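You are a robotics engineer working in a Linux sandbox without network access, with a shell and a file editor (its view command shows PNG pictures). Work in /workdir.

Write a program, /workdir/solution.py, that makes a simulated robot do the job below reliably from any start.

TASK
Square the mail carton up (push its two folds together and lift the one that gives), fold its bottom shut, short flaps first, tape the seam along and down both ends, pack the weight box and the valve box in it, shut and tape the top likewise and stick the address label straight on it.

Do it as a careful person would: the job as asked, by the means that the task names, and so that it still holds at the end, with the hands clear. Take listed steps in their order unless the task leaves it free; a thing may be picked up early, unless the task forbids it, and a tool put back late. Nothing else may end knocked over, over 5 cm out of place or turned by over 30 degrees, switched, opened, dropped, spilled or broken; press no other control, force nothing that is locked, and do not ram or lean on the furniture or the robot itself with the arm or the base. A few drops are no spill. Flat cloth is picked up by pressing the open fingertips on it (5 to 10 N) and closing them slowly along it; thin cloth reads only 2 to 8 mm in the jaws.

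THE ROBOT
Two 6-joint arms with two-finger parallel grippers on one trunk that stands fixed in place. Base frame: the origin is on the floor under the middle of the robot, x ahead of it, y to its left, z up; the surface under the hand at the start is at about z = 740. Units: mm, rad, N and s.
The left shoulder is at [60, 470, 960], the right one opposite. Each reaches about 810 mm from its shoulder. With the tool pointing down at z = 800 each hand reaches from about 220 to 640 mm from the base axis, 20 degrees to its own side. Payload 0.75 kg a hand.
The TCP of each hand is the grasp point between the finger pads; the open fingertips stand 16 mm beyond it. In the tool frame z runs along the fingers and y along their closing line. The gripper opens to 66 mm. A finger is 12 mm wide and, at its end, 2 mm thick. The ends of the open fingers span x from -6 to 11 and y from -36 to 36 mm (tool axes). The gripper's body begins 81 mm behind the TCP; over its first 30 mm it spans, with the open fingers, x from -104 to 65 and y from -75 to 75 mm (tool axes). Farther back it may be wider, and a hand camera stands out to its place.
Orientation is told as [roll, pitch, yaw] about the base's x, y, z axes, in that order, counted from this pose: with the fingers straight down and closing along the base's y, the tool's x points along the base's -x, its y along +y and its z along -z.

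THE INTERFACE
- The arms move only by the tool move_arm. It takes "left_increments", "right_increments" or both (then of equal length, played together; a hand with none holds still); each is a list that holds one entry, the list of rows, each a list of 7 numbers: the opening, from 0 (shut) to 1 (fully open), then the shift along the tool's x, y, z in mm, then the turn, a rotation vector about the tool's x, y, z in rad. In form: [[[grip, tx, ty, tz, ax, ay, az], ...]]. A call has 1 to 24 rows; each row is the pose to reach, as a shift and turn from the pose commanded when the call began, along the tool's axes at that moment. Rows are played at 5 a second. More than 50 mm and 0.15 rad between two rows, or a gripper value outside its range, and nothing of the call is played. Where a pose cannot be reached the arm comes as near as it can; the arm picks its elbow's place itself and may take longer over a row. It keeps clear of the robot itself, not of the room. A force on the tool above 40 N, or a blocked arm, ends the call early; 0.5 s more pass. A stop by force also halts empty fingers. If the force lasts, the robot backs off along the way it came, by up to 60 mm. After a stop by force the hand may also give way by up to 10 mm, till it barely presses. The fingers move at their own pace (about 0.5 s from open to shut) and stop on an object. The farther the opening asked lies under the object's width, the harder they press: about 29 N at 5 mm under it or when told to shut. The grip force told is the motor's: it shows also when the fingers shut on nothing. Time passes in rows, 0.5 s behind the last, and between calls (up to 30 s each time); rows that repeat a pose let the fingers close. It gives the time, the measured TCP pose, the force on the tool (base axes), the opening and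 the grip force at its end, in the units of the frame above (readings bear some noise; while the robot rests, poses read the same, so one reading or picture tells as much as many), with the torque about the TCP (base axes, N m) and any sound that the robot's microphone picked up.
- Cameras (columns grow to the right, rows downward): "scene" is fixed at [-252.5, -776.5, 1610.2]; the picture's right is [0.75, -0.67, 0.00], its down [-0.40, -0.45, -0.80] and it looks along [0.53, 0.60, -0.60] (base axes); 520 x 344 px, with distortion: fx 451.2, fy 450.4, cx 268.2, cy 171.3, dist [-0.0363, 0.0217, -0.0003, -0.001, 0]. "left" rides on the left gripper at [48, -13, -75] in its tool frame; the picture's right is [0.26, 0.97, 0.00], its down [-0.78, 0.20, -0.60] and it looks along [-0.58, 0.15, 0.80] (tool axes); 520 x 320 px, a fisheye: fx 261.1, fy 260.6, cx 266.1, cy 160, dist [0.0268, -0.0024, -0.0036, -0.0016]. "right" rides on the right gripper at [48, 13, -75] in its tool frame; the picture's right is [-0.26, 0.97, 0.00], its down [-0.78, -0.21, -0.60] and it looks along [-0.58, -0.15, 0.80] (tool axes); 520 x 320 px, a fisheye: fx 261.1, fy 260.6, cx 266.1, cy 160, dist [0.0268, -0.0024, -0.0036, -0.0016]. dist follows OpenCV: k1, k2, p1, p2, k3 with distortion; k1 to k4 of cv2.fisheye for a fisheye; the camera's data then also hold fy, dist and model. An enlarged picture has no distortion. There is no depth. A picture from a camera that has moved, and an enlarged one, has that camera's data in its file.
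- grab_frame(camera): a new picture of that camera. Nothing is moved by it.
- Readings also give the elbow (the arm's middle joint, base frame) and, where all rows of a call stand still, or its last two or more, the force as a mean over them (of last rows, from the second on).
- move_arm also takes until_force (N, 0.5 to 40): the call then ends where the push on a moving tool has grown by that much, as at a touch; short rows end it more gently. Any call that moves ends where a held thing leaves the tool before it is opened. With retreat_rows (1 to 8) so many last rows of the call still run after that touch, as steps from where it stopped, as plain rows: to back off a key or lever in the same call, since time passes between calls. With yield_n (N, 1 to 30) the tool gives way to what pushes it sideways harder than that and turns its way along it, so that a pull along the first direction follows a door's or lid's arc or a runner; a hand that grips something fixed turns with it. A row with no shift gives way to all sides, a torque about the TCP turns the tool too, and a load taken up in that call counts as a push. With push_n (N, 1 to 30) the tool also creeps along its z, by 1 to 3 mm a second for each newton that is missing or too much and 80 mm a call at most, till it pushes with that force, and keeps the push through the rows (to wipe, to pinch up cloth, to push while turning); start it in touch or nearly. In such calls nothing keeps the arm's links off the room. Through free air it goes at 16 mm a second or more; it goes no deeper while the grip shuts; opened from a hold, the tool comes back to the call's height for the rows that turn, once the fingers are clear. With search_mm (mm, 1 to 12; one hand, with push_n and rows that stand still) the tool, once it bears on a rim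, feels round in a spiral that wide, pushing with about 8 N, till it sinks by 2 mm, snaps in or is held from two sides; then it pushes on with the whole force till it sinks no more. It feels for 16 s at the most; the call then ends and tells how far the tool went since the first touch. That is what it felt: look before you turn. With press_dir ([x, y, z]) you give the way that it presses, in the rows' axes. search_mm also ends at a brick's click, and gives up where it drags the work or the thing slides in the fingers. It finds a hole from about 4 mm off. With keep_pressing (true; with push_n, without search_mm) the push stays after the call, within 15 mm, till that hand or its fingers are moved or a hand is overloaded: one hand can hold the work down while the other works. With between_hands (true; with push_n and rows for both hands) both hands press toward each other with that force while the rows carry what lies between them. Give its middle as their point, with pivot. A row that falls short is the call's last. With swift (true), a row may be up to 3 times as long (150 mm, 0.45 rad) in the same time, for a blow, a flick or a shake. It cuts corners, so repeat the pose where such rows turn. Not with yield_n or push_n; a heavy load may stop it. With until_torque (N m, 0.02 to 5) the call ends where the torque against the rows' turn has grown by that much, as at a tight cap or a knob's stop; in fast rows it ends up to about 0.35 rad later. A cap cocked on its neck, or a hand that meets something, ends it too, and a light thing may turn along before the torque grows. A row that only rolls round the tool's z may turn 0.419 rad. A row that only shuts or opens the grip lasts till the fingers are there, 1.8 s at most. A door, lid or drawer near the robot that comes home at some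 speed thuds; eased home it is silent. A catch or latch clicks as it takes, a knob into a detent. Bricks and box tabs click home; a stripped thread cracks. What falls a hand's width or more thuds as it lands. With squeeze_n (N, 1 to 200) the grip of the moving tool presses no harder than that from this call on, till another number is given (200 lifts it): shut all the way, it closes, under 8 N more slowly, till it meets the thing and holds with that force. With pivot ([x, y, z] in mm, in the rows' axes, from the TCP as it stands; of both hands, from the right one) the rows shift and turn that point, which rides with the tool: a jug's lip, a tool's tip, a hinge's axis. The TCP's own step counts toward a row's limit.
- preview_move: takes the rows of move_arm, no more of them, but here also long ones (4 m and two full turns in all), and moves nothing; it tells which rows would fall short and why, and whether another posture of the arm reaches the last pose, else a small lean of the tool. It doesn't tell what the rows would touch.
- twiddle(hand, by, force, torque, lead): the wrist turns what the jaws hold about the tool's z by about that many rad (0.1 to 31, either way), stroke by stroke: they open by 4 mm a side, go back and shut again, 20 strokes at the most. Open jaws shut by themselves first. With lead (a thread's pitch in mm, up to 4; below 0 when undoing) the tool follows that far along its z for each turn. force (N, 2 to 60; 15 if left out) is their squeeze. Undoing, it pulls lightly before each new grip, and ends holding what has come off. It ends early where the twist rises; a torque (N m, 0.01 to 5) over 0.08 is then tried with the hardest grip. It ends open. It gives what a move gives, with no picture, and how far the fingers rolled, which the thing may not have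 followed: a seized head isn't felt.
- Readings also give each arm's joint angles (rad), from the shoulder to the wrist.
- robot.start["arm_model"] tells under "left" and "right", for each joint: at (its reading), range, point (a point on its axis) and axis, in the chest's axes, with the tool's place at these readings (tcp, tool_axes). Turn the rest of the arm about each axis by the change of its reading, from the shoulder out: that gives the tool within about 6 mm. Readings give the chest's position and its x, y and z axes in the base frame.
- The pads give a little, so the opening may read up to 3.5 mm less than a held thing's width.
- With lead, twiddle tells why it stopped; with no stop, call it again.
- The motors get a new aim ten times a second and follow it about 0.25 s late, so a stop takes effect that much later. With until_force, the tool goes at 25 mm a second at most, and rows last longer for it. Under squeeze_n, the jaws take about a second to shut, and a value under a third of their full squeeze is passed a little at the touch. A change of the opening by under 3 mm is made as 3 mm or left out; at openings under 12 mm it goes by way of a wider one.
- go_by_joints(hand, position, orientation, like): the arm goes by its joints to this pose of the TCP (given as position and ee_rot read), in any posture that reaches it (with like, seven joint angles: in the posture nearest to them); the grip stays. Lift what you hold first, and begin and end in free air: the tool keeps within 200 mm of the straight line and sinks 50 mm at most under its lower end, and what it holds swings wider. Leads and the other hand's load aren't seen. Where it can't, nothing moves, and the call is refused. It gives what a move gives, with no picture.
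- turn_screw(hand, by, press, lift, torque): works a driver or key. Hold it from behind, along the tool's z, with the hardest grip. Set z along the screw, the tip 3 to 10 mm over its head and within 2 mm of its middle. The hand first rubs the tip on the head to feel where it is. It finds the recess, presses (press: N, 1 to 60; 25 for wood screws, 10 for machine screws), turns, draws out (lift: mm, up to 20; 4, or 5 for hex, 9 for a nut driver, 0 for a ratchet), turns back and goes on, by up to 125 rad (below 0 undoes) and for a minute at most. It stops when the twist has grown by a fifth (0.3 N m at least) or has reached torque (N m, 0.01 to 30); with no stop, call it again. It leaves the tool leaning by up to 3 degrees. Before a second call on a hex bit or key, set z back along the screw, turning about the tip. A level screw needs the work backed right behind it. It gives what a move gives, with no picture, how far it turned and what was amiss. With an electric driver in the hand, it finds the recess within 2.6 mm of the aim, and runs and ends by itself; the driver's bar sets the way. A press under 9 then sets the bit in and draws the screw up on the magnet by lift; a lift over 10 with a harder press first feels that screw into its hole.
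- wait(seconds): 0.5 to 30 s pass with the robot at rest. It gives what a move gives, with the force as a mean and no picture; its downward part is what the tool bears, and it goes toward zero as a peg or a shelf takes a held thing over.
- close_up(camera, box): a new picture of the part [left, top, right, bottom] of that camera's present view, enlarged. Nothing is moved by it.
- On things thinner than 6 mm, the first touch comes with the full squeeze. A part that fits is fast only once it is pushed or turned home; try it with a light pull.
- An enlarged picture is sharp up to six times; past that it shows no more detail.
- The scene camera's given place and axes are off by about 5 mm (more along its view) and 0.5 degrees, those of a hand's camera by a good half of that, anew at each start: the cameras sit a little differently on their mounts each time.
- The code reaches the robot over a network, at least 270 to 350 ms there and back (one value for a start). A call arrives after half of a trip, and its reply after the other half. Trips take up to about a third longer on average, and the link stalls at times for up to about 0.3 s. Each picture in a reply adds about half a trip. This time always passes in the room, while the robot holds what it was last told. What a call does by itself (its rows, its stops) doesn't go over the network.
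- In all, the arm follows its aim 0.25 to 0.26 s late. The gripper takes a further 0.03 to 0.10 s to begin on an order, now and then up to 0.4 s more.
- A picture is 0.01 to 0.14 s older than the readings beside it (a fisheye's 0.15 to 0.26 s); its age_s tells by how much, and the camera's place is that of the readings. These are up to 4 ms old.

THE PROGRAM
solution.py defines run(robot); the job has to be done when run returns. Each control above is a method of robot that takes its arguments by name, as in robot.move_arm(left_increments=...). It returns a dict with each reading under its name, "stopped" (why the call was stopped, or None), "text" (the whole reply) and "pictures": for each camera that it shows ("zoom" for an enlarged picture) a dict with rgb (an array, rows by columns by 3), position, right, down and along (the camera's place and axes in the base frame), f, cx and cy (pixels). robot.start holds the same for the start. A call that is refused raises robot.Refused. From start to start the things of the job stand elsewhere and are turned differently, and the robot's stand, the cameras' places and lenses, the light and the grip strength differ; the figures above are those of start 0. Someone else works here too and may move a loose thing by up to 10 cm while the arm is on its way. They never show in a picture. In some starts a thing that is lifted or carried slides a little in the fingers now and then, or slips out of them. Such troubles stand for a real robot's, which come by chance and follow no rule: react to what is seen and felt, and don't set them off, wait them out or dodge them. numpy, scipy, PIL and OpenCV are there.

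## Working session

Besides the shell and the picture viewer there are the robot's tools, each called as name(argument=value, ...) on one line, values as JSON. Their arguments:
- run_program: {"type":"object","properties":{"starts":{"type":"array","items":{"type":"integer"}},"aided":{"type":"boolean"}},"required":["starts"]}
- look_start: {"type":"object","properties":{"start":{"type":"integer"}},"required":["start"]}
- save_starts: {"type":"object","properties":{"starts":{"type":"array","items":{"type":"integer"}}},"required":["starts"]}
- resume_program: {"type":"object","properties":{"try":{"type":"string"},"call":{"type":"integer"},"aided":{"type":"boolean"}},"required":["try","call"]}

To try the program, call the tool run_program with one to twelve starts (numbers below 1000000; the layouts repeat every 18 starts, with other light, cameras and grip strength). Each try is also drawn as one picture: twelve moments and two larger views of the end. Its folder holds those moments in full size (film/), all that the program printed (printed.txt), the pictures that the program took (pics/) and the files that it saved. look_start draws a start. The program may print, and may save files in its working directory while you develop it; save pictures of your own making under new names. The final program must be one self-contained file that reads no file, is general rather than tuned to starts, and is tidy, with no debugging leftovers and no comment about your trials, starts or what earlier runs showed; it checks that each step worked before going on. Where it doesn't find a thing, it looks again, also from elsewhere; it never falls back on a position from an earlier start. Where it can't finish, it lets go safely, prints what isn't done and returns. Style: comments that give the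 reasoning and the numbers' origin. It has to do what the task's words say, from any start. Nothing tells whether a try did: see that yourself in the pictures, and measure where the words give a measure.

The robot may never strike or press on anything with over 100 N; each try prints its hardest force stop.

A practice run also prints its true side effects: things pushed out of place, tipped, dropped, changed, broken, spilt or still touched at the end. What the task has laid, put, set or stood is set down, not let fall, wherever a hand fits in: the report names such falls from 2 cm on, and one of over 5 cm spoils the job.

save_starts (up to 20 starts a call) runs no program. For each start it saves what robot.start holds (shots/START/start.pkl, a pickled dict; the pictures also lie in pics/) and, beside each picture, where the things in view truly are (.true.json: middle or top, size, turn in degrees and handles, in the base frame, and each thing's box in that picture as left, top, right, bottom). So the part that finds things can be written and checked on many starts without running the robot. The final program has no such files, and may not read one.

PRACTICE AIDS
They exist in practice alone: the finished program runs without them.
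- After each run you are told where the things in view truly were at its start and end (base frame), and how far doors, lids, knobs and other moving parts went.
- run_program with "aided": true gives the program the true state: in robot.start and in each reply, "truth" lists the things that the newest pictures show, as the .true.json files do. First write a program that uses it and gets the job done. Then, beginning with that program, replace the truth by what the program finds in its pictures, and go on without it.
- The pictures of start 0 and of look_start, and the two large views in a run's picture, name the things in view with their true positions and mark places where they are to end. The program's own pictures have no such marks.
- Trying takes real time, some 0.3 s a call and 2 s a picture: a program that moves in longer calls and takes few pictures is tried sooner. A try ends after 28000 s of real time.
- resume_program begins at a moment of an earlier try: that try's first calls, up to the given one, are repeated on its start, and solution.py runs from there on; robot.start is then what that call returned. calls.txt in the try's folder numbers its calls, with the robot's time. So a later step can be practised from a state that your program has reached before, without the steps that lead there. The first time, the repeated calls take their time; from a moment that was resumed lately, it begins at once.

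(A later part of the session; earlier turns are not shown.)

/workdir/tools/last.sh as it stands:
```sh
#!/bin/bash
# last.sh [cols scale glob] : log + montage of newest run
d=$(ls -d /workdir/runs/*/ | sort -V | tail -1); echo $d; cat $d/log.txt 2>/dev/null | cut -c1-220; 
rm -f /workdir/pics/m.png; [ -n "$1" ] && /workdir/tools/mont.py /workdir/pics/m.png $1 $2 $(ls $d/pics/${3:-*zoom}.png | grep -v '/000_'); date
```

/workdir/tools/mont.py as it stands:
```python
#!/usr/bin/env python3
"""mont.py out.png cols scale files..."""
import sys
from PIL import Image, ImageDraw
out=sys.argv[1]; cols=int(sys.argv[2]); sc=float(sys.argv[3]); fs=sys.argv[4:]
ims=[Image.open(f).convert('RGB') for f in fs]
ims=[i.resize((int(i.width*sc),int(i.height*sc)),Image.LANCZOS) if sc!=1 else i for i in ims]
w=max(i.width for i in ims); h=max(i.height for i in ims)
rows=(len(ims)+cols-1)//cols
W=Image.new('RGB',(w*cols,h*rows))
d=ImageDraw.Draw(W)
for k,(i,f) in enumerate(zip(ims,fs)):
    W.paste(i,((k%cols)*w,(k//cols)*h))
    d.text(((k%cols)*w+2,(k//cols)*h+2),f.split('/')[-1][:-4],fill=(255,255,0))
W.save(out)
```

```bash
cd /workdir && cat lib1.py
```

```text
import json
import numpy as np
from scipy.spatial.transform import Rotation as Rot
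R0 = np.diag([-1.0, 1.0, -1.0])
def rpy2R(e): return Rot.from_euler('xyz', e).as_matrix() @ R0
def R2rpy(R): return Rot.from_matrix(R @ R0).as_euler('xyz')
def rv(v): return Rot.from_rotvec(v).as_matrix()
def unrv(R): return Rot.from_matrix(R).as_rotvec()
def A(*v): return np.array(v, float)
def unit(v): v=np.asarray(v,float); return v/np.linalg.norm(v)
def frame(z, y):
    z=unit(z); y=np.asarray(y,float); y=unit(y-z*(y@z)); return np.column_stack([np.cross(y,z),y,z])
def Rx(a): c,s=np.cos(a),np.sin(a); return np.array([[1,0,0],[0,c,-s],[0,s,c]])
def Ry(a): c,s=np.cos(a),np.sin(a); return np.array([[c,0,s],[0,1,0],[-s,0,c]])
def Rz(a): c,s=np.cos(a),np.sin(a); return np.array([[c,-s,0],[s,c,0],[0,0,1]])
D=np.degrees; RAD=np.radians
np.set_printoptions(precision=1, suppress=True, linewidth=200)
def log(*a):
    with open('log.txt','a') as f: print(*a,file=f)
SH={'left':A(60,470,960),'right':A(60,-470,960)}
LO=A(-3.054,-1.815,0.035,-3.054,-1.8326,-3.054); HI=A(3.054,1.2217,3.1067,3.054,2.199,3.054)
L1=np.hypot(60,300); A1=np.arctan2(60,300)
TOOL=np.array([[0,0,1.],[0,1,0],[-1,0,0]])
def q6(h,q):
    q=np.delete(np.asarray(q,float),2)
    return q*(A(-1,1,1,-1,1,-1) if h=='left' else 1)
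def fk(h,q):
    Ra=Rz(q[0])@Ry(q[1]); e=SH[h]+Ra@A(60,0,300); Rb=Ra@Ry(q[2]-np.pi/2); w=e+Rb@A(300,0,0)
    Rc=Rb@Rx(q[3])@Ry(q[4])@Rx(q[5]); return w+Rc@A(200,0,0),Rc@TOOL,e,w
def ik(h,p,R,near=None):
    w=np.asarray(p)-R[:,2]*200-SH[h]; r=np.hypot(w[0],w[1]); d=np.hypot(r,w[2])
    if d>L1+300-0.01 or d<40: return None
    q1=np.arctan2(w[1],w[0]); a=np.arctan2(r,w[2])
    q2=a-np.arccos((L1**2+d*d-300**2)/(2*L1*d))-A1
    q3=np.pi-np.arccos((L1**2+300**2-d*d)/(2*L1*300))+A1
    M=(Rz(q1)@Ry(q2+q3-np.pi/2)).T@R@TOOL.T
    sols=[]
    for sg in (1,-1):
        q5=sg*np.arccos(np.clip(M[0,0],-1,1)); q4=np.arctan2(sg*M[1,0],-sg*M[2,0]); q6_=np.arctan2(sg*M[0,1],sg*M[0,2])
        sols.append(A(q1,q2,q3,q4,q5,q6_))
    if near is None: return sols
    if M[0,0]>np.cos(.06):
        N=Rx(-near[3])@M; q5=np.arctan2(-N[2,0],N[0,0]); N=Ry(-q5)@N
        return A(q1,q2,q3,near[3],q5,np.arctan2(N[2,1],N[1,1]))
    return min(sols,key=lambda q:np.abs(q-near)[3:].sum())
def margin(q): return -9 if q is None else float(np.minimum(q-LO,HI-q).min())
def proj(c,P):
    d=np.atleast_2d(np.asarray(P,float))-c['position']; x=d@c['right']; y=d@c['down']; z=d@c['along']
    if c.get('model')=='fisheye':
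        r=np.hypot(x,y)+1e-9; t=np.arctan2(r,z); k=c['dist']; td=t*(1+k[0]*t**2+k[1]*t**4+k[2]*t**6+k[3]*t**8); a,b=x/r*td,y/r*td
    else:
        a,b=x/z,y/z
        if c.get('model')=='radial':
            k=c['dist']; r2=a*a+b*b; m=1+k[0]*r2+k[1]*r2**2+k[4]*r2**3
            a,b=a*m+2*k[2]*a*b+k[3]*(r2+2*a*a), b*m+k[2]*(r2+2*b*b)+2*k[3]*a*b
    return np.column_stack([c['cx']+c['f']*a,c['cy']+c.get('fy',c['f'])*b])
def rays(c,uv):
    uv=np.atleast_2d(np.asarray(uv,float)); a=(uv[:,0]-c['cx'])/c['f']; b=(uv[:,1]-c['cy'])/c.get('fy',c['f'])
    if c.get('model')=='fisheye':
        td=np.hypot(a,b)+1e-12; t=td.copy(); k=c['dist']
        for _ in range(8): t=td/(1+k[0]*t**2+k[1]*t**4+k[2]*t**6+k[3]*t**8)
        d=np.column_stack([np.sin(t)*a/td,np.sin(t)*b/td,np.cos(t)])
    else:
        x,y=a.copy(),b.copy()
        if c.get('model')=='radial':
            k=c['dist']
            for _ in range(6):
                r2=x*x+y*y; m=1+k[0]*r2+k[1]*r2**2+k[4]*r2**3
                x,y=(a-2*k[2]*x*y-k[3]*(r2+2*x*x))/m,(b-k[2]*(r2+2*y*y)-2*k[3]*x*y)/m
        d=np.column_stack([x,y,np.ones_like(x)])
    d=d@np.array([c['right'],c['down'],c['along']]); return d/np.linalg.norm(d,axis=1,keepdims=True)
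def onplane(c,uv,z):
    d=rays(c,uv); p=np.asarray(c['position']); return p+d*((z-p[2])/d[:,2])[:,None]
HANDS=('left','right')
KP=A(140,225,225,100,135,30)
def axes(h,q):
    Ra=Rz(q[0]); Rb=Ra@Ry(q[1]+q[2]-np.pi/2); Rc=Rb@Rx(q[3]); p,R,e,w=fk(h,q)
    return p,R,e,w,np.array([[0,0,1],Ra[:,1],Ra[:,1],Rb[:,0],Rc[:,1],R[:,2]]),np.array([SH[h],SH[h],e,w,w,w])
def give(h,q,f):
    p,R,e,w,ax,at=axes(h,q); return np.einsum('ij,ij->i',ax,np.cross(p+16*R[:,2]-at,f))/1e3/KP
def lag(h,q,play):
    p,R,e,w,ax,at=axes(h,q); up=A(0,0,9.81e-3); c=w+90*R[:,2]-15*R[:,0]
    g2=ax[1]@np.cross(.8*(c-at[1])+.6*(w-at[1])+.9*(e-at[1]),up); g3=ax[2]@np.cross(.8*(c-e)+.6*(w-e),up)
    return -(play*A(3.4,8+1.4*abs(g2),8,4.3,4,4.8)+A(0,2.45*g2,1.15*g3,0,0,0))/1e3
class Arm:
    def __init__(s,h):
        s.h=h; s.off=np.zeros(6); s.base=np.zeros(3); s.crot=np.zeros(3); s.cpos=np.zeros(3)
        s.play=np.zeros(6); s.bias=np.zeros(6); s.f=np.zeros(3); s.grip=1.0
    def fk(s,q): p,R=fk(s.h,q+s.off)[:2]; return p+s.base,R
    def ik(s,p,R,near=None):
        q=ik(s.h,np.asarray(p)-s.base,R,(s.q if near is None else near)+s.off); return None if q is None else q-s.off
    def read(s,r):
        s.rp=np.array(r[s.h+'_position']),rpy2R(r[s.h+'_ee_rot']); qj=q6(s.h,r[s.h+'_joint angles'])
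        q=ik(s.h,*s.rp,qj); s.qm=q if q is not None and np.abs(q-qj).max()<.02 else qj
        s.p,s.R=s.fk(s.qm); s.F=np.array(r[s.h+'_wrist_force']); s.gap=r[s.h+'_finger_gap']
    def sync(s): s.q=s.qm.copy(); s.sent=s.rp; s.play[:]=0; s.f=np.zeros(3)
    @property
    def aim(s): return s.fk(s.q)
class Bot:
    def __init__(s,robot,cal=None):
        s.r=robot; s.arm={h:Arm(h) for h in HANDS}; s.L,s.Rt=s.arm['left'],s.arm['right']; s.truth={}; s.sc=None
        for h,a in s.arm.items():
            if cal: x=np.array(cal[h]); a.off,a.base,a.crot,a.cpos=x[:6],x[9:12],x[12:15],x[15:18]
        s.take(robot.start)
        for a in s.arm.values(): a.sync(); a.sent=(a.rp[0]+A(0,0,5.5),R0)
        if 'STATE' in globals():
            for h,a in s.arm.items():
                for k,v in STATE[h].items(): setattr(a,k,(np.array(v[0]),np.array(v[1])) if k=='sent' else np.array(v) if k!='grip' else v)
            s.truth={**STATE['truth'],**s.truth}; s.mem=STATE.get('mem',{})
        else: s.mem={}
    def take(s,r):
        if 'left_position' in r:
            s.last=r
            for a in s.arm.values(): a.read(r)
        if 'truth' in r: s.new={t['name']:t for t in r['truth']}; s.truth.update(s.new)
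        t=[l for l in r.get('text','').split('\n') if 'sound' in l.lower() or 'hear' in l.lower()]
        if t: log('SOUND',t)
        return r
    def mark(s,name):
        d={h:{'q':a.q.tolist(),'sent':[a.sent[0].tolist(),a.sent[1].tolist()],'play':a.play.tolist(),'bias':a.bias.tolist(),'f':a.f.tolist(),'grip':a.grip} for h,a in s.arm.items()}
        with open('marks.txt','a') as f: f.write(json.dumps({'name':name,'clock':s.last['clock'],'truth':s.truth,'mem':s.mem,**d})+'\n')
    def send(s,J,**kw):
        """J: hand -> list of (q,grip,f), equal length"""
        N=len(next(iter(J.values()))); rows={h:[] for h in J}; prev={h:(s.arm[h].q+give(h,s.arm[h].q,s.arm[h].f),s.arm[h].play,s.arm[h].sent) for h in J}
        for k in range(N):
            nxt={}; n=1
            for h in J:
                a=s.arm[h]; q,g,f=J[h][k]; q=q+give(h,q,f); q0,pl,(p0,Ra)=prev[h]; pl=np.clip(pl+(q-q0)/.002,-1,1)
                p,R=fk(h,q-lag(h,q,pl)-a.bias)[:2]; nxt[h]=(q,pl,(p,R))
                n=max(n,int(np.linalg.norm(p-p0)/49)+1,int(np.linalg.norm(unrv(Ra.T@R))/.147)+1)
            for h in J:
                p0,Ra=prev[h][2]; q,pl,(p,R)=nxt[h]
                for i in range(1,n+1): rows[h].append((p0+(p-p0)*i/n,Ra@rv(unrv(Ra.T@R)*i/n),J[h][k][1],J[h][k][0],pl,J[h][k][2]))
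            prev=nxt
        N=len(next(iter(rows.values())))
        for i in range(0,N,24):
            args={}
            for h in J:
                p0,Ra=s.arm[h].sent
                args[h+'_increments']=[[[float(g),*map(float,Ra.T@(p-p0)),*map(float,unrv(Ra.T@R))] for p,R,g,*_ in rows[h][i:i+24]]]
            r=s.take(s.r.move_arm(**args,**kw))
            for h in J:
                a=s.arm[h]; p,R,a.grip,a.q,a.play,a.f=rows[h][i:i+24][-1]; a.sent=(p,R); a.play=a.play.copy()
            for h in J:
                a=s.arm[h]
                if not r['stopped']: open('data.jsonl','a').write(json.dumps([h,ik(h,*a.sent,a.qm).tolist(),a.qm.tolist(),r[h+'_wrist_force'],r[h+'_wrist_torque'],a.play.tolist()])+'\n')
            if r['stopped']:
                log('STOPPED',r['clock'],r['stopped'][:160])
                for h in J: s.arm[h].sync()
                return False
        return True
    def path(s,left=None,right=None,step=30,astep=0.12,hold=0,**kw):
        W={h:w for h,w in (('left',left),('right',right)) if w is not None}
        cur={h:(*s.arm[h].aim,s.arm[h].grip,s.arm[h].f) for h in W}; J={h:[] for h in W}; q={h:s.arm[h].q for h in W}
        for k in range(len(next(iter(W.values())))):
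            n=1; nxt={}
            for h in W:
                nxt[h]=tuple(c if w is None else w for c,w in zip(cur[h],(*W[h][k],np.zeros(3))))
                n=max(n,int(np.ceil(np.linalg.norm(nxt[h][0]-cur[h][0])/step)),int(np.ceil(np.linalg.norm(unrv(cur[h][1].T@nxt[h][1]))/astep)),int(np.ceil(np.linalg.norm(nxt[h][3]-cur[h][3])/4)))
            for h in W:
                p0,Ra,g0,f0=cur[h]; p,R,g,f=nxt[h]; w=unrv(Ra.T@R)
                for i in range(1,n+1):
                    pp,RR=p0+(p-p0)*i/n,Ra@rv(w*i/n); q2=s.arm[h].ik(pp,RR,q[h])
                    if margin(q2)<0.02 or np.abs(q2-q[h]).max()>1.0:
                        log('UNREACHABLE',h,pp,D(R2rpy(RR)),None if q2 is None else D(q2),D(q[h])); raise RuntimeError('unreachable')
                    q[h]=q2; J[h].append((q2,g,f0+(f-f0)*i/n))
            cur=nxt
        for h in W: J[h]+=[J[h][-1]]*hold
        return s.send(J,**kw)
    def go(s,h,p=None,R=None,g=None,f=A(0,0,0),**kw): return s.path(**{h:[(p,R,g,f)]},**kw)
    def jgo(s,left=None,right=None,branch=None,**kw):
        W={h:w for h,w in (('left',left),('right',right)) if w is not None}; Q={}
        for h,(p,R,g) in W.items():
            a=s.arm[h]; sols=ik(h,p-a.base,R)
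            if sols is None: log('UNREACHABLE j',h,p); raise RuntimeError('unreachable')
            Q[h]=(min(sols,key=lambda q:abs(q[3])+.3*abs(q[5])+9*(margin(q-a.off)<.1)) if branch is None else sols[branch])-a.off
            if margin(Q[h])<0.02: log('UNREACHABLE j',h,D(Q[h])); raise RuntimeError('unreachable')
        n=int(max(np.abs((Q[h]-s.arm[h].q)/A(.07,.07,.07,.12,.12,.14)).max() for h in W))+1
        return s.send({h:[(s.arm[h].q+(Q[h]-s.arm[h].q)*k/n,s.arm[h].grip if W[h][2] is None else W[h][2],np.zeros(3)) for k in range(1,n+1)] for h in W},**kw)
    def settle(s,*hs,tol=1.5,n=4):
        hs=hs or HANDS
        for it in range(n):
            J={}
            for h in hs:
                a=s.arm[h]; p,R=a.aim
                if np.linalg.norm(a.p-p)<tol and np.linalg.norm(unrv(a.R.T@R))<tol*.012: continue
                e=a.q-a.qm; m=np.abs(e)>.0012*tol
                same=np.sign(e)*a.play>.5
                a.bias[m]=np.clip(a.bias-np.where(same,.9,.4)*e,-.025,.025)[m]; a.play[m]=np.sign(e[m]); J[h]=[(a.q,a.grip,a.f)]
            if not J: break
            s.send(J)
        return it
    def show(s,tag='',hs=HANDS):
        log(tag,*[f"{h[0]} p{s.arm[h].p} e{s.arm[h].p-s.arm[h].aim[0]} F{s.arm[h].F} g{s.arm[h].gap}" for h in hs])
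    def look(s,cam='scene'):
        c=s.take(s.r.grab_frame(camera=cam))['pictures'][cam]
        if cam=='scene': s.sc=c; return c
        return s.fix(cam,c)
    def fix(s,h,c):
        a=s.arm[h]; p0,Ra=a.rp; Dm=a.R@rv(a.crot)@Ra.T; d=dict(c); d['position']=a.p+a.R@(Ra.T@(np.array(c['position'])-p0)+a.cpos)
        for k in ('right','down','along'): d[k]=Dm@np.array(c[k])
        return d
    def zoom(s,P,w=120,cam='scene'):
        if cam=='scene': c=s.sc or s.r.start.get('pictures',{}).get('scene') or s.look(); s.sc=c; H=344
        else: c=s.look(cam); H=320
        u,v=proj(c,P)[0]; h=w*H/520; u=min(max(u,w/2),520-w/2); v=min(max(v,h/2),H-h/2)
        return s.take(s.r.close_up(camera=cam,box=[int(u-w/2),int(v-h/2),int(u+w/2),int(v+h/2)]))
    def ct(s):
        n=s.new; o=[]
        if 'mail carton' in n: t=n['mail carton']; o.append(f"C{[int(x) for x in t['centre']]} y{t['yaw']:.0f} t{t['tilt']}")
        for k in sorted(n):
            if 'now' in n[k]: o.append(''.join(w[0] for w in k.split()[2:]).replace('f','F')[:2]+f":{n[k]['now']:.0f}")
        return ' '.join(o)
def gunR(trav,lean):
    t=A(np.cos(trav),np.sin(trav),0); up=A(0,0,1)
    x=-(up*np.cos(lean)+t*np.sin(lean)); z=np.cross(up,t); y=np.cross(z,x); return np.column_stack([x,y,z])
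CAL3={'left': [-0.0201, 0.0024, -0.001, 0.0762, 0.003, 0.0426, 0.0, 0.0, 0.0, -1.2142, -3.8651, -1.3333, 0.0008, 0.0007, 0.0005, -3.9856, -0.7288, 0.5124], 'right': [-0.0057, -0.0, -0.0024, 0.0216, 0.0284, 0.0017, 0.0, 0.0, 0.0, 5.6124, -1.0861, 1.0973, -0.0025, -0.0036, -0.0005, -4.1459, 1.1326, 1.7627]}
def kpose(b):
    """carton frame from the truth (X to top, Y left, Z back wall)"""
    P=[];Q=[]
    for k,t in b.new.items():
        w=k.split()
        if k=='mail carton': P.append(A(0,0,-86.75)); Q.append(t['centre'])
        elif w[:2]==['mail','carton'] and w[2]!='inside':
            p={'left':A(0,121.75,0),'right':A(0,-121.75,0),'front':A(0,0,-86.75),'back':A(0,0,86.75)}[w[2]]
            if w[3]=='wall': P.append(p); Q.append(t['centre'])
            else: P.append(p+A((47 if p[1] else 51)*(1 if w[3]=='top' else -1),0,0)); Q.append(t['pivot'])
    P,Q=A(*P),A(*Q); R=Rot.align_vectors(Q-Q.mean(0),P-P.mean(0))[0].as_matrix()
    return Q.mean(0)-R@P.mean(0),R
```

```bash
cd /workdir && cat steps.py; echo ------; cat exp.py
```

```text
TIP=A(0,0,16); SIDE={'left':1,'right':-1}; UP=A(0,0,1)
def cat(*L): return {h:sum((l[h] for l in L),[]) for h in L[0]}
class Stop(Exception): pass
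def need(ok):
    if not ok: raise Stop()
def dry(b): return type(b.r).__name__=='Rob'
def st(b,tag):
    K,RK=kpose(b); y=RK[:,1]; log(tag,b.last['clock'],'K',K,'yaw %.1f'%D(np.arctan2(-y[0],y[1])),'X',RK[:,0].round(2).tolist(),b.ct().split(' t',1)[-1][2:])
def stand(b):
    if dry(b): return A(*b.mem['K'][:3]),Rz(b.mem['K'][3])
    b.look(); K,RK=kpose(b); y=RK[:,1]; return K,Rz(np.arctan2(-y[0],y[1]))
def sideon(s,lean): return Rx(-s*lean)@rpy2R([0,0,-s*np.pi/2])
def radial(b,h,P,lean):
    d=P-SH[h]-b.arm[h].base; return Rz(np.arctan2(d[1],d[0]))@Ry(-lean)@R0
def square(b,shift=110):
    c=b.truth['mail carton']; S=Rz(RAD(c['yaw']+90)); C=A(*c['centre'][:2],740); PT={'left':A(-6,0,16),'right':A(2,-33,16)}
    def left(Y,Z,lean=.3): R=S@sideon(1,lean); return (C+S@A(0,Y,Z)-R@PT['left'],R,.6)
    def right(Y,Z,lean=.3): R=S@Rx(lean)@R0; return (C+S@A(0,Y,Z)-R@PT['right'],R,1)
    def at(h): a=b.arm[h]; return S.T@(a.p+a.R@PT[h]-C)
    def sq(tag): log(tag,at('left'),at('right'),'d%.1f'%np.linalg.norm(at('left')-at('right')),b.Rt.F,b.ct()[:27],[t['now'] for k,t in b.new.items() if k.endswith('left wall')])
    need(b.path(left=[left(130,150)],right=[right(-300,150)]))
    need(b.path(left=[left(130,15)],right=[right(-300,18)],step=20)); b.settle()
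    need(b.path(left=[left(126,2)],right=[right(-295,13)],step=5)); b.settle('right',tol=1); sq('low')
    def notch(al,Yl,o,press): a=RAD(al); return right(Yl-237.5-(168-press)*np.cos(a)+o,max(13,6+(168-press)*np.sin(a)))
    def pose(al):
        k=np.clip((al-20)/70,0,1); yl=116-shift*k; ll=.3+.55*k; o=np.interp(al,(8,30,60,90),(14.5,10,5,2))
        return {'left':[left(yl-o,max(2,12*np.sin(ll)-.5),ll)],'right':[notch(al,yl,o,np.interp(al,(20,40,90),(0,6,10)))]}
    need(b.path(**pose(0),step=4)); sq('squeeze')
    need(b.path(**cat(*map(pose,(8,16,23,30,40,50,60,70,80,90))),step=7)); sq(90)
    Yl=116-shift
    need(b.path(right=[notch(95,Yl,2,14)],step=3)); sq('press')
    need(b.path(left=[left(Yl+40,14,.85),left(Yl+50,100,.7),left(250,250,.3)],step=20)); sq('left off')
    need(b.path(right=[notch(al,Yl,0,np.interp(al,(105,134),(12,4))) for al in (100,106,113,120,127,134)],step=10)); sq('over')
    for i in range(2): b.take(b.r.wait(seconds=18))
    need(b.path(right=[notch(al,Yl,0,2) for al in range(130,79,-10)]+[notch(75,Yl,-10,-40)],step=10)); sq('free')
    b.mem['K']=[*(C+S@A(0,Yl-116,88.5)).tolist(),unrv(S)[2]]
def hands(K,RK,d,u=A(0,0,1),at=A(0,0,20),g=.9,F=0):
    o={}
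    for h,s in SIDE.items():
        z=A(0,-s,0); x=-u; R=RK@np.column_stack([x,np.cross(z,x),z])
        o[h]=[(K+RK@(at+A(0,s*(123.5+d),0))-R@TIP,R,g,RK@z*F)]
    return o
def standup(b,P,yaw):
    K,RK=stand(b); K2=A(*P,876); R2=Rz(yaw)@Ry(np.pi/2); b.mem['K']=[*K2.tolist(),yaw]
    w=hands(K+A(0,0,120),RK,20); need(b.jgo(**{h:w[h][0][:3] for h in w}))
    need(b.path(**hands(K,RK,12),step=20)); b.settle()
    need(b.path(**cat(hands(K,RK,0),hands(K,RK,0,F=8)),step=5))
    need(b.path(**hands(K+A(0,0,30),RK,0,F=8),step=10))
    need(b.path(**cat(*[hands(K+(K2-K)*t+A(0,0,30+25*np.sin(np.pi*t)),Rz(unrv(RK)[2]*(1-t)+yaw*t)@Ry(np.pi/2*t),0,F=8) for t in np.linspace(0,1,17)[1:]]))); b.look(); st(b,'turned'); b.show()
    need(b.path(**hands(K2,R2,0,F=8),step=8))
    need(b.path(**hands(K2,R2,25),step=8)); st(b,'released')
def back(b,d,hs=HANDS): need(b.path(**{h:[(b.arm[h].aim[0]-d*b.arm[h].aim[1][:,2],None,None)] for h in hs}))
def short(b,K,S,s,phi,r,lean,g=.6,off=0,up=0,F=0):
    phi=RAD(phi); t=3.5+off; P=K+S@A(0,s*(120-r*np.sin(phi)+t*np.cos(phi)),47+r*np.cos(phi)+t*np.sin(phi)+up)
    R=S@sideon(s,lean)
    return (P-R@TIP,R,g,S@A(0,-s*F*np.cos(phi),-F*np.sin(phi)))
def long(b,K,S,s,phi,r,Y,off=0,up=0,dx=0,lean=.8,F=0,g=1):
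    phi=RAD(phi); t=3.5+off; f=S@A(-s*F*np.cos(phi),0,-F*np.sin(phi))
    u=85-r*np.sin(phi)+t*np.cos(phi); z=51+r*np.cos(phi)+t*np.sin(phi)+up
    if s>0: P=K+S@A(u+35-dx,Y,z+4*np.sin(phi)); R=S@sideon(1,lean); return (P-R@TIP,R,1,f)
    R=S@Rx(lean)@Ry(-.35)@R0; return (K+S@A(-u-4*np.cos(phi),Y,z+4*np.sin(phi))-R@TIP,R,g,f)
def shut(b,p0=0):
    K,S=stand(b); sf=lambda *a,**k:short(b,K,S,*a,**k); lf=lambda *a,**k:long(b,K,S,*a,**k)
    def both(*rows,**k): return {h:[sf(s,p,r,l+(dl if s>0 else 0),F=F,**k) for p,r,l,dl,F in rows] for h,s in SIDE.items()}
    back(b,50); w=both((0,55,.8,0,0),off=70,up=30); need(b.jgo(**{h:w[h][0][:3] for h in w})); need(b.path(**both((0,55,.8,0,0),off=20))); b.settle()
    need(b.path(**both((0,55,.8,0,2),(20,55,.8,0,3),(45,55,.7,.05,4),(70,55,.6,.05,4),(90,52,.5,.05,4),(110,50,.42,.05,4),(130,52,.33,0,4),(147,55,.25,0,4)),step=8)); st(b,'short'); b.show()
    b.take(b.r.wait(seconds=12))
    need(b.path(**both((130,52,.33,0,0),(110,50,.42,.05,0),(80,52,.5,.1,0)),step=10)); need(b.path(**both((80,52,.5,.2,0),up=120))); st(b,'free'); b.mark('shorts')
    K,S=stand(b)
    need(b.jgo(left=lf(1,p0,62,25,15,60)[:3],right=lf(-1,p0,62,20,20,70,lean=0)[:3]))
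    need(b.path(left=[lf(1,p0,62,25,15)],right=[lf(-1,p0,62,20,12,lean=0)])); b.settle()
    for ps in (range(p0,21,10),(30,45),(60,75,90)):
        k=lambda p:np.clip((p-30)/60,0,1)
        need(b.path(left=[lf(1,p,62,25+10*k(p),F=5) for p in ps],right=[lf(-1,p,62,20-60*k(p),F=5,lean=0,g=1-k(p)) for p in ps],step=7)); st(b,ps[-1]); b.show()
    b.zoom(K+A(0,0,50),200); K,S=stand(b)
    need(b.path(left=[lf(1,90,62,35,F=5),lf(1,90,62,35,dx=58,F=5),lf(1,90,62,35,dx=58,F=16)],step=8)); st(b,'straddle'); b.show()
    need(b.path(right=[lf(-1,90,62,-80,up=80,lean=0,g=0)])); st(b,'right off'); b.show(); b.zoom(K+A(0,0,50),200)
def grip(t): return frame(A(np.sin(t),0,-np.cos(t)),A(0,-1,0))
GP0=A(-42,-17.6,2); GP=A(-52.8,-17.9,-9.8); TILT=.87; RT=grip(TILT); RO=A(141,-50.5,0)
def getgun(b):
    t=b.truth['red tape gun']; Rg=Rz(RAD(t['yaw'])); G=A(*t['centre']); b.mem['gun']=[*G.tolist(),RAD(t['yaw'])]
    at=lambda z,g,t=0:(G+Rg@(GP0+A(0,0,z)),Rg@grip(t),g)
    need(b.path(right=[(A(330,-400,1060),None,.9)])); need(b.jgo(right=at(130,.9)))
    need(b.path(right=[at(30,.9)],step=20)); b.settle('right'); need(b.path(right=[at(0,.9)],step=6)); b.show('at gun',['right'])
    need(b.path(right=[at(0,0)],hold=5,squeeze_n=200)); log('gun gap',b.Rt.gap)
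    need(b.path(right=[at(25,0),at(60,0,.25),at(100,0,.5),at(160,0,.7)],step=8,astep=.06)); b.look(); log('lifted',gunerr(b),b.Rt.gap,b.last['right_wrist_torque'])
def gun(K,S,Y,Z,L,f=(0,0),X=0,w=3):
    Rg=gunR(np.pi/2+unrv(S)[2],L); return (K+S@A(X,Y,Z)+Rg@(GP-RO),Rg@RT,0,S@A(0,f[0],f[1]+w))
def gunerr(b):
    t=b.new.get('red tape gun')
    if not t: return 'gun unseen'
    a=b.Rt; Rg=a.R@RT.T; G=a.p-Rg@GP
    return 'gun c%s h%s'%(Rg.T@(A(*t['centre'])-G),Rg.T@(A(*t['handles'][0])-G))
def putgun(b):
    G=A(*b.mem['gun'][:3]); Rg=Rz(b.mem['gun'][3])
    at=lambda z,g,t=0:(G+Rg@(GP0+A(0,0,z)),Rg@grip(t),g)
    need(b.jgo(right=at(190,0,.7)))
    for w in ([at(160,0,.7),at(100,0,.5)],[at(60,0,.25)],[at(25,0)],[at(0,0)]):
        need(b.path(right=w,step=8,astep=.06)); b.look(); t=b.new.get('red tape gun',{}); log('put',t.get('centre'),t.get('yaw'),t.get('tilt'),b.Rt.p-b.Rt.aim[0],b.Rt.gap)
    need(b.path(right=[at(0,.9)],hold=3)); need(b.path(right=[at(140,.9)],step=15)); b.look(); t=b.new.get('red tape gun',{}); log('put',t.get('centre'),t.get('yaw'),t.get('tilt'))
def side(K,S,up,F=0,X=66,Y=60):
    R=S@Ry(.55)@sideon(1,.5); return (K+S@A(X,Y,55+up)-R@TIP,R,0,A(0,0,-F))
def clamp(K,RK,d,tau=0,psi=(0,0),at=A(15,0,0),g=.9,F=0):
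    o={}
    for (h,s),ps in zip(SIDE.items(),psi):
        z=A(0,-s,0); x=Ry(ps)@A(-1,0,0); R=RK@np.column_stack([x,np.cross(z,x),z])@Ry(tau)
        o[h]=[(K+RK@(at+A(0,s*(123.5+d),0))-R@A(-6*np.clip(tau*8,-1,1),0,16),R,g,RK@z*F)]
    return o
def turnover(b,P,yaw):
    K,S=stand(b); y0=unrv(S)[2]; ps=(np.pi-.5,np.pi); at=A(24,0,0)
    def pose(t,up=0,d=0,F=8):
        ph=np.pi*t; RK=Rz(y0+(yaw-y0)*t)@Ry(np.pi/2+ph); zg=740+max((137-at[0])*np.cos(ph)+88*np.sin(ph),-(52.5+at[0])*np.cos(ph)+88*np.sin(ph))+up
        return clamp(A(*(K[:2]*(1-t)+A(*P)*t+A(35*np.sin(ph),0)),zg)-RK@at,RK,d,np.interp(t,(0,.5,1),(0,0,-.27)),ps,at,F=F)
    w=pose(0,90,35,0); need(b.jgo(**{h:w[h][0][:3] for h in w})); log(D(b.L.q),D(b.Rt.q))
    need(b.path(**pose(0,0,14,0),step=20)); b.settle()
    need(b.path(**cat(pose(0,0,0,0),pose(0)),step=5))
    need(b.path(**pose(0,25),step=8)); b.look(); st(b,'lifted'); b.show()
    for ts in np.linspace(0,1,25)[1:].reshape(2,12): need(b.path(**cat(*[pose(t,25+30*np.sin(np.pi*t)**2) for t in ts]))); b.look(); st(b,ts[-1]); b.show(); log(D(b.L.q),D(b.Rt.q))
    need(b.path(**pose(1),step=6)); b.look(); st(b,'down'); b.show()
    need(b.path(**cat(pose(1,0,0,0),pose(1,0,25,0),pose(1,70,35,0)),step=15)); need(b.jgo(left=(A(330,260,1000),R0,1),right=(A(330,-260,1000),R0,1))); b.zoom(A(*P,800),260); st(b,'released'); b.mem['K']=[*P,792,yaw]
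BOXH={'weight box':36,'valve box':40}
def hull(h,g):
    w=33*g; c=-13*SIDE[h]; B=[((-25,-75,-111),(25,75,-81)),((-104,-22,-135),(-25,22,-85)),((25,c-9,-100),(62,c+9,-66)),((-32,-32,-230),(32,32,-111))]
    for z0,z1,x,t in ((16,0,7,5),(0,-15,9,10),(-15,-32,12,17),(-32,-50,15,24),(-50,-81,20,38)): B+=[((-x,w,z1),(x,w+t,z0)),((-x,-w-t,z1),(x,-w,z0))]
    return np.vstack([np.stack(np.meshgrid(*[np.linspace(a,c,int((c-a)/14)+2) for a,c in zip(lo,hi)]),-1).reshape(-1,3) for lo,hi in B])
def dist(P,ob):
    c,yaw,half=ob; d=np.abs((P-c)@Rz(yaw))-half; return (np.linalg.norm(np.maximum(d,0),axis=1)+np.minimum(d.max(1),0)).min()
def obst(b,skip):
    o=[]
    for k,t in b.truth.items():
        if k in ('weight box','valve box','label feeder','address label') and k!=skip: o.append((A(*t['centre']),RAD(t['yaw']),A(*t['size'])/2+A(0,0,8*(k[0]=='a'))))
    return o
def boxpose(P,yaw,h,up,g,G):
    return (P+Rz(yaw)@A(G[0],0,h-3+up),Rz(yaw)@Ry(-G[1])@R0,g)
def pick(b,name,fix=None):
    b.look(); t=b.truth[name]; P=A(*t['centre'][:2],740); h=BOXH[name]; H=hull('left',1); ob=obst(b,name); best=[]
    for yaw in (RAD(t['yaw']),RAD(t['yaw'])+np.pi):
        if fix and np.cos(yaw)<0: continue
        for G in fix or [(o,p) for o in (0,-15,15,-30,30,-45,45) for p in (.15,.4,-.15,-.4)]:
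            p,R,_=boxpose(P,yaw,h,0,1,G); q=ik('left',p,R)
            if q is None or margin(q[0])<.2: continue
            c=min(dist(p+A(0,0,u)+H@R.T,o) for o in ob for u in (0,20,40))
            best.append((min(c,12)-.1*abs(G[0])-6*abs(G[1]-.15)-.5*abs(q[0][5]),c,yaw,G))
    _,c,yaw,G=max(best); log(name,'clear',c,D(yaw),G); b.mem['G']=G; bp=lambda up,g:boxpose(P,yaw,h,up,g,G)
    need(b.jgo(left=bp(120,1))); need(b.path(left=[bp(28,1)],step=20)); b.settle('left')
    need(b.path(left=[bp(0,1)],step=6))
    need(b.path(left=[bp(0,0)],hold=5,squeeze_n=14)); log(name,'gap',b.L.gap,b.last['left_grasp_force']); b.show('',['left'])
    return yaw,P
def put(b,name,P,yaw,over):
    h=BOXH[name]; bp=lambda up,g:boxpose(P,yaw,h,up,g,b.mem['G']); tr=lambda:[b.new.get(name,{}).get(k) for k in ('centre','yaw','tilt')]
    need(b.path(left=[(A(*b.L.aim[0][:2],P[2]+h-3+over),None,0),bp(over,0)],step=25)); b.settle('left'); b.look(); log('over',tr())
    need(b.path(left=[bp(min(over,15),0)],step=15)); need(b.path(left=[bp(-1,0)],step=4)); b.look(); b.show('put',['left']); log(tr())
    need(b.path(left=[bp(-1,1)],hold=2)); need(b.path(left=[bp(over,1)],step=20))
def spread(b,to=55):
    K,S=stand(b)
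    def pose(phi,off=0,up=0,F=0):
        o={}; phi=RAD(phi)
        for h,s in SIDE.items():
            R=S@(Rx(-.45)@R0 if s>0 else Rz(np.pi)@R0); n=A(s*np.cos(phi),0,-np.sin(phi))
            o[h]=[(K+S@(A(s*(86.75+60*np.sin(phi)),0,51+60*np.cos(phi)+up)-n*(1.75+off))-R@A(-6,0,16),R,0 if s>0 else 1,S@n*F)]
        return o
    w=pose(0,8,90); need(b.jgo(**{h:w[h][0][:3] for h in w})); need(b.path(**pose(0,12),step=15)); b.settle()
    need(b.path(**cat(*[pose(p,F=3) for p in range(0,to+1,11)]),step=6)); b.zoom(K+A(0,0,80),260); st(b,'spread'); b.show()
    need(b.path(**cat(pose(to*.5,8),pose(to*.5,8,110)),step=15)); b.look(); st(b,'free')
def pack(b):
    z=743.5
    for n in ('weight box','valve box'):
        K,S=stand(b); pick(b,n,[(0,.15)]); p=b.L.aim[0]; need(b.path(left=[(p+A(0,0,40),None,0),(A(K[0],K[1]+230,975),None,0)],step=20))
        put(b,n,A(*(K+S@A(-7,0,0))[:2],z),unrv(S)[2],938-z); z+=BOXH[n]; b.zoom(K+A(0,0,60),240); st(b,n); need(b.path(left=[(A(K[0],K[1]+250,1000),None,1)]))
def slide(b,P,yaw):
    K,S=stand(b); y0=unrv(S)[2]; d=A(*P)-K[:2]; head=np.arctan2(d[0],-d[1]); K2=A(*P,K[2])
    pose=lambda K,y,d=0,F=8,up=0:clamp(K+A(0,0,up),Rz(y)@Ry(-np.pi/2),d,.6,(0,0),A(5,0,0),F=F)
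    w=pose(K,y0,45,0,90); need(b.jgo(**{h:w[h][0][:3] for h in w})); need(b.path(**pose(K,y0,14,0),step=20)); b.settle()
    need(b.path(**cat(pose(K,y0,0,0),pose(K,y0)),step=5))
    need(b.path(**cat(pose(K,head),pose(K2,head)),step=12,astep=.05)); b.look(); st(b,'slid'); b.show()
    need(b.path(**cat(*[pose(K2,y) for y in np.linspace(head,yaw,8)[1:]]),step=12,astep=.05)); b.look(); st(b,'turned'); b.show()
    need(b.path(**cat(pose(K2,yaw,0,0),pose(K2,yaw,20,0),pose(K2,yaw,50,0,110)),step=15)); b.mem['K']=[*K2.tolist(),yaw]
def tape(b):
    K,S=stand(b); g=lambda *a,**k:gun(K,S,*a,**k); L=-.6
    def go(tag,*w,**k):
        need(b.path(right=list(w),**k)); log(tag,b.last['text'].count('rip,')+b.last['text'].count('rip\n'),'K',S.T@(kpose(b)[0]-K),'ro',S.T@(b.Rt.p-b.Rt.R@RT.T@(GP-RO)-K),b.Rt.gap)
    need(b.jgo(right=g(-200,70,-.2)[:3])); need(b.path(right=[g(-155,5,L)])); b.settle('right')
    go('touch',g(-135.5,5,L),g(-135.5,5,L,(10,0)),step=5)
    go('up',g(-135.5,52,L,(10,0)),step=4)
    go('corner',g(-135.5,63,L,(6,0)),g(-133,74,L,(2,0)),g(-118,72,L),g(-116,65,-.5,(0,-9)),step=5)
    go('top',g(-40,65,0,(0,-9)),step=8)
    need(b.path(left=[(b.L.aim[0]+A(0,0,25),None,None),side(K,S,25),side(K,S,0),side(K,S,0,14)],step=12))
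    go('top',g(112,65,.75,(0,-9)),step=10)
    go('over',g(123,65,.85,(0,-6)),g(134,61,.92,(0,-2)),g(138,48,.95,(0,0)),step=4)
    go('press',g(135.5,48,.95,(-10,0)),step=5)
    go('down',g(135.5,-5,.95,(-10,0)),step=4)
    go('cut',g(135.5,-5,.75,(-7,0)),g(138.5,-5,.62,(-7,0)),g(155,0,.6),g(155,40,.4),g(150,110,.2),step=8)
    need(b.path(left=[side(K,S,0),side(K,S,60)],right=[g(100,130,0),g(-150,130,0)])); b.zoom(K+A(0,0,50),200)
------
def run(robot):
    b=Bot(robot,CAL3); b.truth.setdefault('red tape gun',{'centre':[364,-556,769],'yaw':10})
    try:
        need(b.path(left=[(A(350,250,1000),None,1)],right=[(A(330,-300,1020),None,1)]))
        pack(b); b.mark('packed')
        slide(b,(385,-180),RAD(34)); b.mark('slid')
        shut(b,-30); b.mark('shut')
        getgun(b); tape(b); b.mark('taped'); putgun(b); b.mark('gunback')
    except Stop: log('stop')
```

resume_program(try="062_start3", call=172, aided=true)

```text
start 3: the program ran to its end; ended at 686 s after 119 calls; force stops 0; side effects: mo carton back is still touched; picture: runs/063_start3/film.png
truly, at the start (base frame, mm): mail carton middle [390.0, -115.0, 742.0], turned -90.0 degrees; weight box middle [420.0, 183.0, 758.0], turned -107.0 degrees; mail carton inside top [345.0, -115.0, 828.0], turned -90.0 degrees; valve box middle [277.0, 147.0, 760.0], turned 64.0 degrees; address label middle [515.0, 130.0, 815.0], turned -90.0 degrees; mail carton left bottom flap middle [300.0, -80.0, 749.0], turned to 0.0 degrees (shut 90.0, open 0.0); label feeder middle [541.0, 130.0, 777.0], turned -90.0 degrees; mail carton front bottom flap middle [296.0, -115.0, 742.0], turned to 0.0 degrees (shut 90.0, open 0.0); mail carton left wall middle [390.0, -80.0, 749.0], turned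 to 2.0 degrees (shut 90.0, open 0.0); mail carton back bottom flap middle [296.0, -285.0, 752.0], turned to 0.0 degrees (shut 90.0, open 0.0); mail carton left top flap middle [480.0, -80.0, 749.0], turned to 0.0 degrees (shut 90.0, open 0.0); mail carton back wall middle [390.0, -285.0, 752.0], turned to 178.0 degrees (shut 90.0, open 0.0); mail carton front top flap middle [484.0, -115.0, 742.0], turned to 0.0 degrees (shut 90.0, open 0.0); mail carton back top flap middle [484.0, -285.0, 752.0], turned to 0.0 degrees (shut 90.0, open 0.0)
truly, at the end (base frame, mm): mail carton middle [389.0, -173.0, 792.0], turned -48.0 degrees; weight box middle [314.0, -234.0, 761.0], turned 40.0 degrees; valve box middle [316.0, -234.0, 799.0], turned -140.0 degrees; address label middle [515.0, 130.0, 815.0], turned -90.0 degrees; mail carton front top flap middle [356.0, -202.0, 843.0], turned to 90.3 degrees (shut 90.0, open 0.0); mail carton left top flap middle [268.0, -170.0, 836.0], turned to 94.5 degrees (shut 90.0, open 0.0); mail carton left wall middle [241.0, -137.0, 792.0], turned to 92.0 degrees (shut 90.0, open 0.0); mail carton back top flap middle [287.0, -255.0, 843.0], turned to 90.3 degrees (shut 90.0, open 0.0); red tape gun middle [367.0, -556.0, 769.0], turned 8.0 degrees; mail carton left bottom flap middle [268.0, -170.0, 746.0], turned to 90.4 degrees (shut 90.0, open 0.0); mail carton front bottom flap middle [356.0, -202.0, 742.0], turned to 90.0 degrees (shut 90.0, open 0.0); mail carton right top flap middle [375.0, -286.0, 836.0], turned to 94.0 degrees (shut 90.0, open 0.0); mail carton back wall middle [254.0, -283.0, 792.0], turned to 88.0 degrees (shut 90.0, open 0.0); mail carton back bottom flap middle [287.0, -255.0, 742.0], turned to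 90.0 degrees (shut 90.0, open 0.0); mail carton right wall middle [402.0, -319.0, 792.0], turned to 92.0 degrees (shut 90.0, open 0.0); label feeder middle [541.0, 130.0, 777.0], turned -90.0 degrees
truly, parts that move: mail carton left bottom flap turns from 90 (shut) to 0 (open) degrees: 0 at the start, 0 to 94.3 on the way, 90.4 at the end; mail carton front bottom flap turns from 90 (shut) to 0 (open) degrees: 0 at the start, 0 to 90.3 on the way, 90 at the end; mail carton left wall turns from 90 (shut) to 0 (open) degrees: 2 at the start, 2 to 92.1 on the way, 92 at the end; mail carton back bottom flap turns from 90 (shut) to 0 (open) degrees: 0 at the start, 0 to 90.4 on the way, 90 at the end; mail carton left top flap turns from 90 (shut) to 0 (open) degrees: 0 at the start, 0 to 155 on the way, 94.5 at the end; mail carton back wall turns from 90 (shut) to 0 (open) degrees: 178 at the start, 87.9 to 178 on the way, 88 at the end; mail carton front top flap turns from 90 (shut) to 0 (open) degrees: 0 at the start, -53.3 to 90.4 on the way, 90.3 at the end; mail carton back top flap turns from 90 (shut) to 0 (open) degrees: 0 at the start, -44.1 to 90.7 on the way, 90.3 at the end
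```

```bash
cd /workdir && tools/last.sh 3 0.8
```

```text
/workdir/runs/063_start3/
weight box clear 60.10746281812157 -3.0000000000000004 (0, 0.15)
weight box gap 54.2 11.8
 l p[503.8 327.2 773.5] e[-0.2  0.2  0.5] F[ 1.8 -0.9  5.4] g54.2
over [[343.0, -10.0, 955.0], 12.0, 1]
put l p[342.6 -10.1 778.1] e[-0.9 -0.5  2.6] F[-0.4 -0.4  6.6] g54.2
[[342.0, -10.0, 762.0], 11.0, 0]
weight box 450.9 K [351.1  -8.5 792.3] yaw 11.0 X [0.0, -0.0, 1.0]  bb:90 bt:-20 bw:88 Fb:90 Ft:-24 lb:91 lt:-0 lw:92 rt:0 rw:92
valve box clear 168.29395738647534 360.0 (0, 0.15)
valve box gap 51.1 11.6
 l p[374.6 400.3 776.6] e[-1.4  0.3 -0.4] F[ 1.8 -0.8  4. ] g51.1
over [[345.0, -10.0, 956.0], -169.0, 0]
put l p[342.6 -11.2 817. ] e[-1.6 -1.2  1.5] F[ 3.8 -6.8 10.8] g51.1
[[343.0, -11.0, 800.0], -169.0, 0]
valve box 485.7 K [351.1  -8.5 792.3] yaw 11.0 X [0.0, -0.0, 1.0]  bb:90 bt:-20 bw:88 Fb:90 Ft:-24 lb:91 lt:-0 lw:92 rt:0 rw:92
slid 504.2 K [ 385.2 -179.2  792.3] yaw 12.8 X [0.0, -0.0, 1.0]  bb:90 bt:-20 bw:88 Fb:90 Ft:-24 lb:91 lt:-0 lw:92 rb:91 rt:0 rw:92
 l p[357.9 -43.4 804.5] e[ 0.  -0.9  3.2] F[-6.6 16.3  3.5] g59.1 r p[ 409.7 -315.1  801.2] e[-2.4  2.3 -0.1] F[-6.  -4.6  3.1] g59.8
turned 508.4 K [ 359.8 -196.8  792.3] yaw 35.0 X [0.0, -0.0, 1.0]  bb:90 bt:-20 bw:88 Fb:90 Ft:-24 lb:90 lt:-0 lw:92 rb:90 rt:0 rw:92
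 l p[307.7 -65.1 804.3] e[ 1.  -1.3  3. ] F[-7.  14.3  4.6] g59.1 r p[ 461.8 -294.9  800.6] e[-1.5  1.3 -0.7] F[-5.5 -7.6  2.9] g59.8
short 526.7 K [ 359.5 -196.6  792.3] yaw 35.2 X [0.0, -0.0, 1.0]  bb:90 bt:-20 bw:88 Fb:90 Ft:-24 lb:90 lt:155 lw:92 rb:90 rt:154 rw:92
 l p[ 306.1 -122.3  807.6] e[-0.9 -0.1 -3. ] F[-5.9 12.7  2.9] g38.8 r p[ 411.3 -271.9  810.4] e[-0.7 -0.9 -0.2] F[0.8 3.2 5.5] g39.9
free 544.0 K [ 359.5 -196.6  792.3] yaw 35.2 X [0.0, -0.0, 1.0]  bb:90 bt:-20 bw:88 Fb:90 Ft:-24 lb:90 lt:95 lw:92 rb:90 rt:94 rw:92
20 558.5 K [ 337.  -216.5  792.3] yaw 36.8 X [0.0, 0.0, 1.0]  bb:90 bt:42 bw:88 Fb:90 Ft:26 lb:90 lt:94 lw:92 rb:90 rt:94 rw:92
 l p[ 399.9 -118.5  897.5] e[-22.  -10.5 -17.8] F[3.7 1.8 5.3] g65.5 r p[ 285.1 -223.   916.5] e[-0.5  1.2 -2.7] F[-9.6 -8.5  1.1] g65.8
45 560.6 K [ 339.2 -216.5  792.3] yaw 37.7 X [0.0, -0.0, 1.0]  bb:90 bt:59 bw:88 Fb:90 Ft:36 lb:90 lt:94 lw:92 rb:90 rt:94 rw:92
 l p[ 393.2 -121.5  888.9] e[ -8.1  -2.1 -14.7] F[5.1 5.2 9.6] g65.1 r p[ 313.4 -219.6  904.5] e[-0.8  2.9 -3. ] F[-9.1 -4.4  3.5] g50.0
90 563.9 K [ 339.  -217.5  792.3] yaw 37.8 X [0.0, -0.0, 1.0]  bb:90 bt:90 bw:88 Fb:90 Ft:90 lb:90 lt:94 lw:92 rb:90 rt:94 rw:92
 l p[ 374.2 -126.4  860.9] e[-5.9 -1.2 -1. ] F[ 2.9  1.8 22.6] g65.1 r p[ 355.  -241.8  863.7] e[-4.3  3.9 -2.2] F[-4.1  4.1 14.3] g0.0
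straddle 568.9 K [ 340.1 -225.4  792.3] yaw 40.2 X [0.0, 0.0, 1.0]  bb:90 bt:91 bw:88 Fb:90 Ft:90 lb:90 lt:106 lw:92 rt:95 rw:92
 l p[ 332.2 -166.4  859.9] e[21.7 14.4 -2. ] F[ 8.1 18.1 31.7] g63.7 r p[ 359.  -247.3  863. ] e[-0.3 -1.6 -2.9] F[-0.6  0.3 12.7] g0.0
right off 570.5 K [ 339.9 -225.4  792.3] yaw 40.1 X [0.0, 0.0, 1.0]  bb:90 bt:91 bw:88 Fb:90 Ft:90 lb:90 lt:107 lw:92 rt:95 rw:92
 l p[ 332.1 -166.4  859.9] e[21.6 14.4 -2. ] F[ 7.7 16.9 32.2] g63.7 r p[ 367.  -297.8  941.6] e[ 1.8  0.5 -4.1] F[-1.   0.1 -5.5] g0.0
at gun r p[ 327.3 -580.6  771.5] e[ 1.  -0.6  0.5] F[ 2.2 -1.8  3.1] g59.8
gun gap 21.7
lifted gun c[-2.5 -0.1 -8.9] h[-96.  -17.8  -4.3] 21.7 [-0.32, 0.37, -0.08]
SOUND ['heard: rip, snap, rip']
touch 1 K [0. 0. 0.] ro [  -2.  -129.1    2.2] 22.0
SOUND ['heard: snap, rip, rip']
up 1 K [-0.1  0.1 -0. ] ro [  -5.6 -128.    49.1] 22.0
SOUND ['heard: rip']
corner 0 K [-0.1  0.1 -0. ] ro [  -3.9 -110.8   63.1] 21.7
SOUND ['heard: rip, rip, rip']
top 2 K [-0.3  0.2 -0. ] ro [ -5.9 -34.2  62.9] 21.7
SOUND ['heard: snap, rip']
SOUND ['heard: rip']
top 0 K [-15.8  10.3  -0. ] ro [ -7.8 110.3  56.9] 22.4
over 0 K [-15.8  10.3  -0. ] ro [ -2.3 143.7  45.2] 21.7
press 0 K [-15.8  10.3  -0. ] ro [ -2.6 132.2  43.8] 22.4
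SOUND ['heard: snap']
down 0 K [-15.8  10.3  -0. ] ro [ -3.2 131.6  -9.9] 22.8
cut 0 K [-15.8  10.3  -0. ] ro [ -3.  153.5 108.3] 21.7
put [371.0, -553.0, 850.0] 10.0 24 [-1.   1.5 -1.8] 21.7
put [370.0, -554.0, 815.0] 9.0 19 [-0.5  0.4  0.7] 22.0
put [368.0, -555.0, 787.0] 8.0 7 [-0.3  0.8  1. ] 21.7
put [367.0, -556.0, 769.0] 8.0 0 [-0.2  0.3  2.1] 21.7
put [367.0, -556.0, 769.0] 8.0 0
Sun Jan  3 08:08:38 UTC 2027
```

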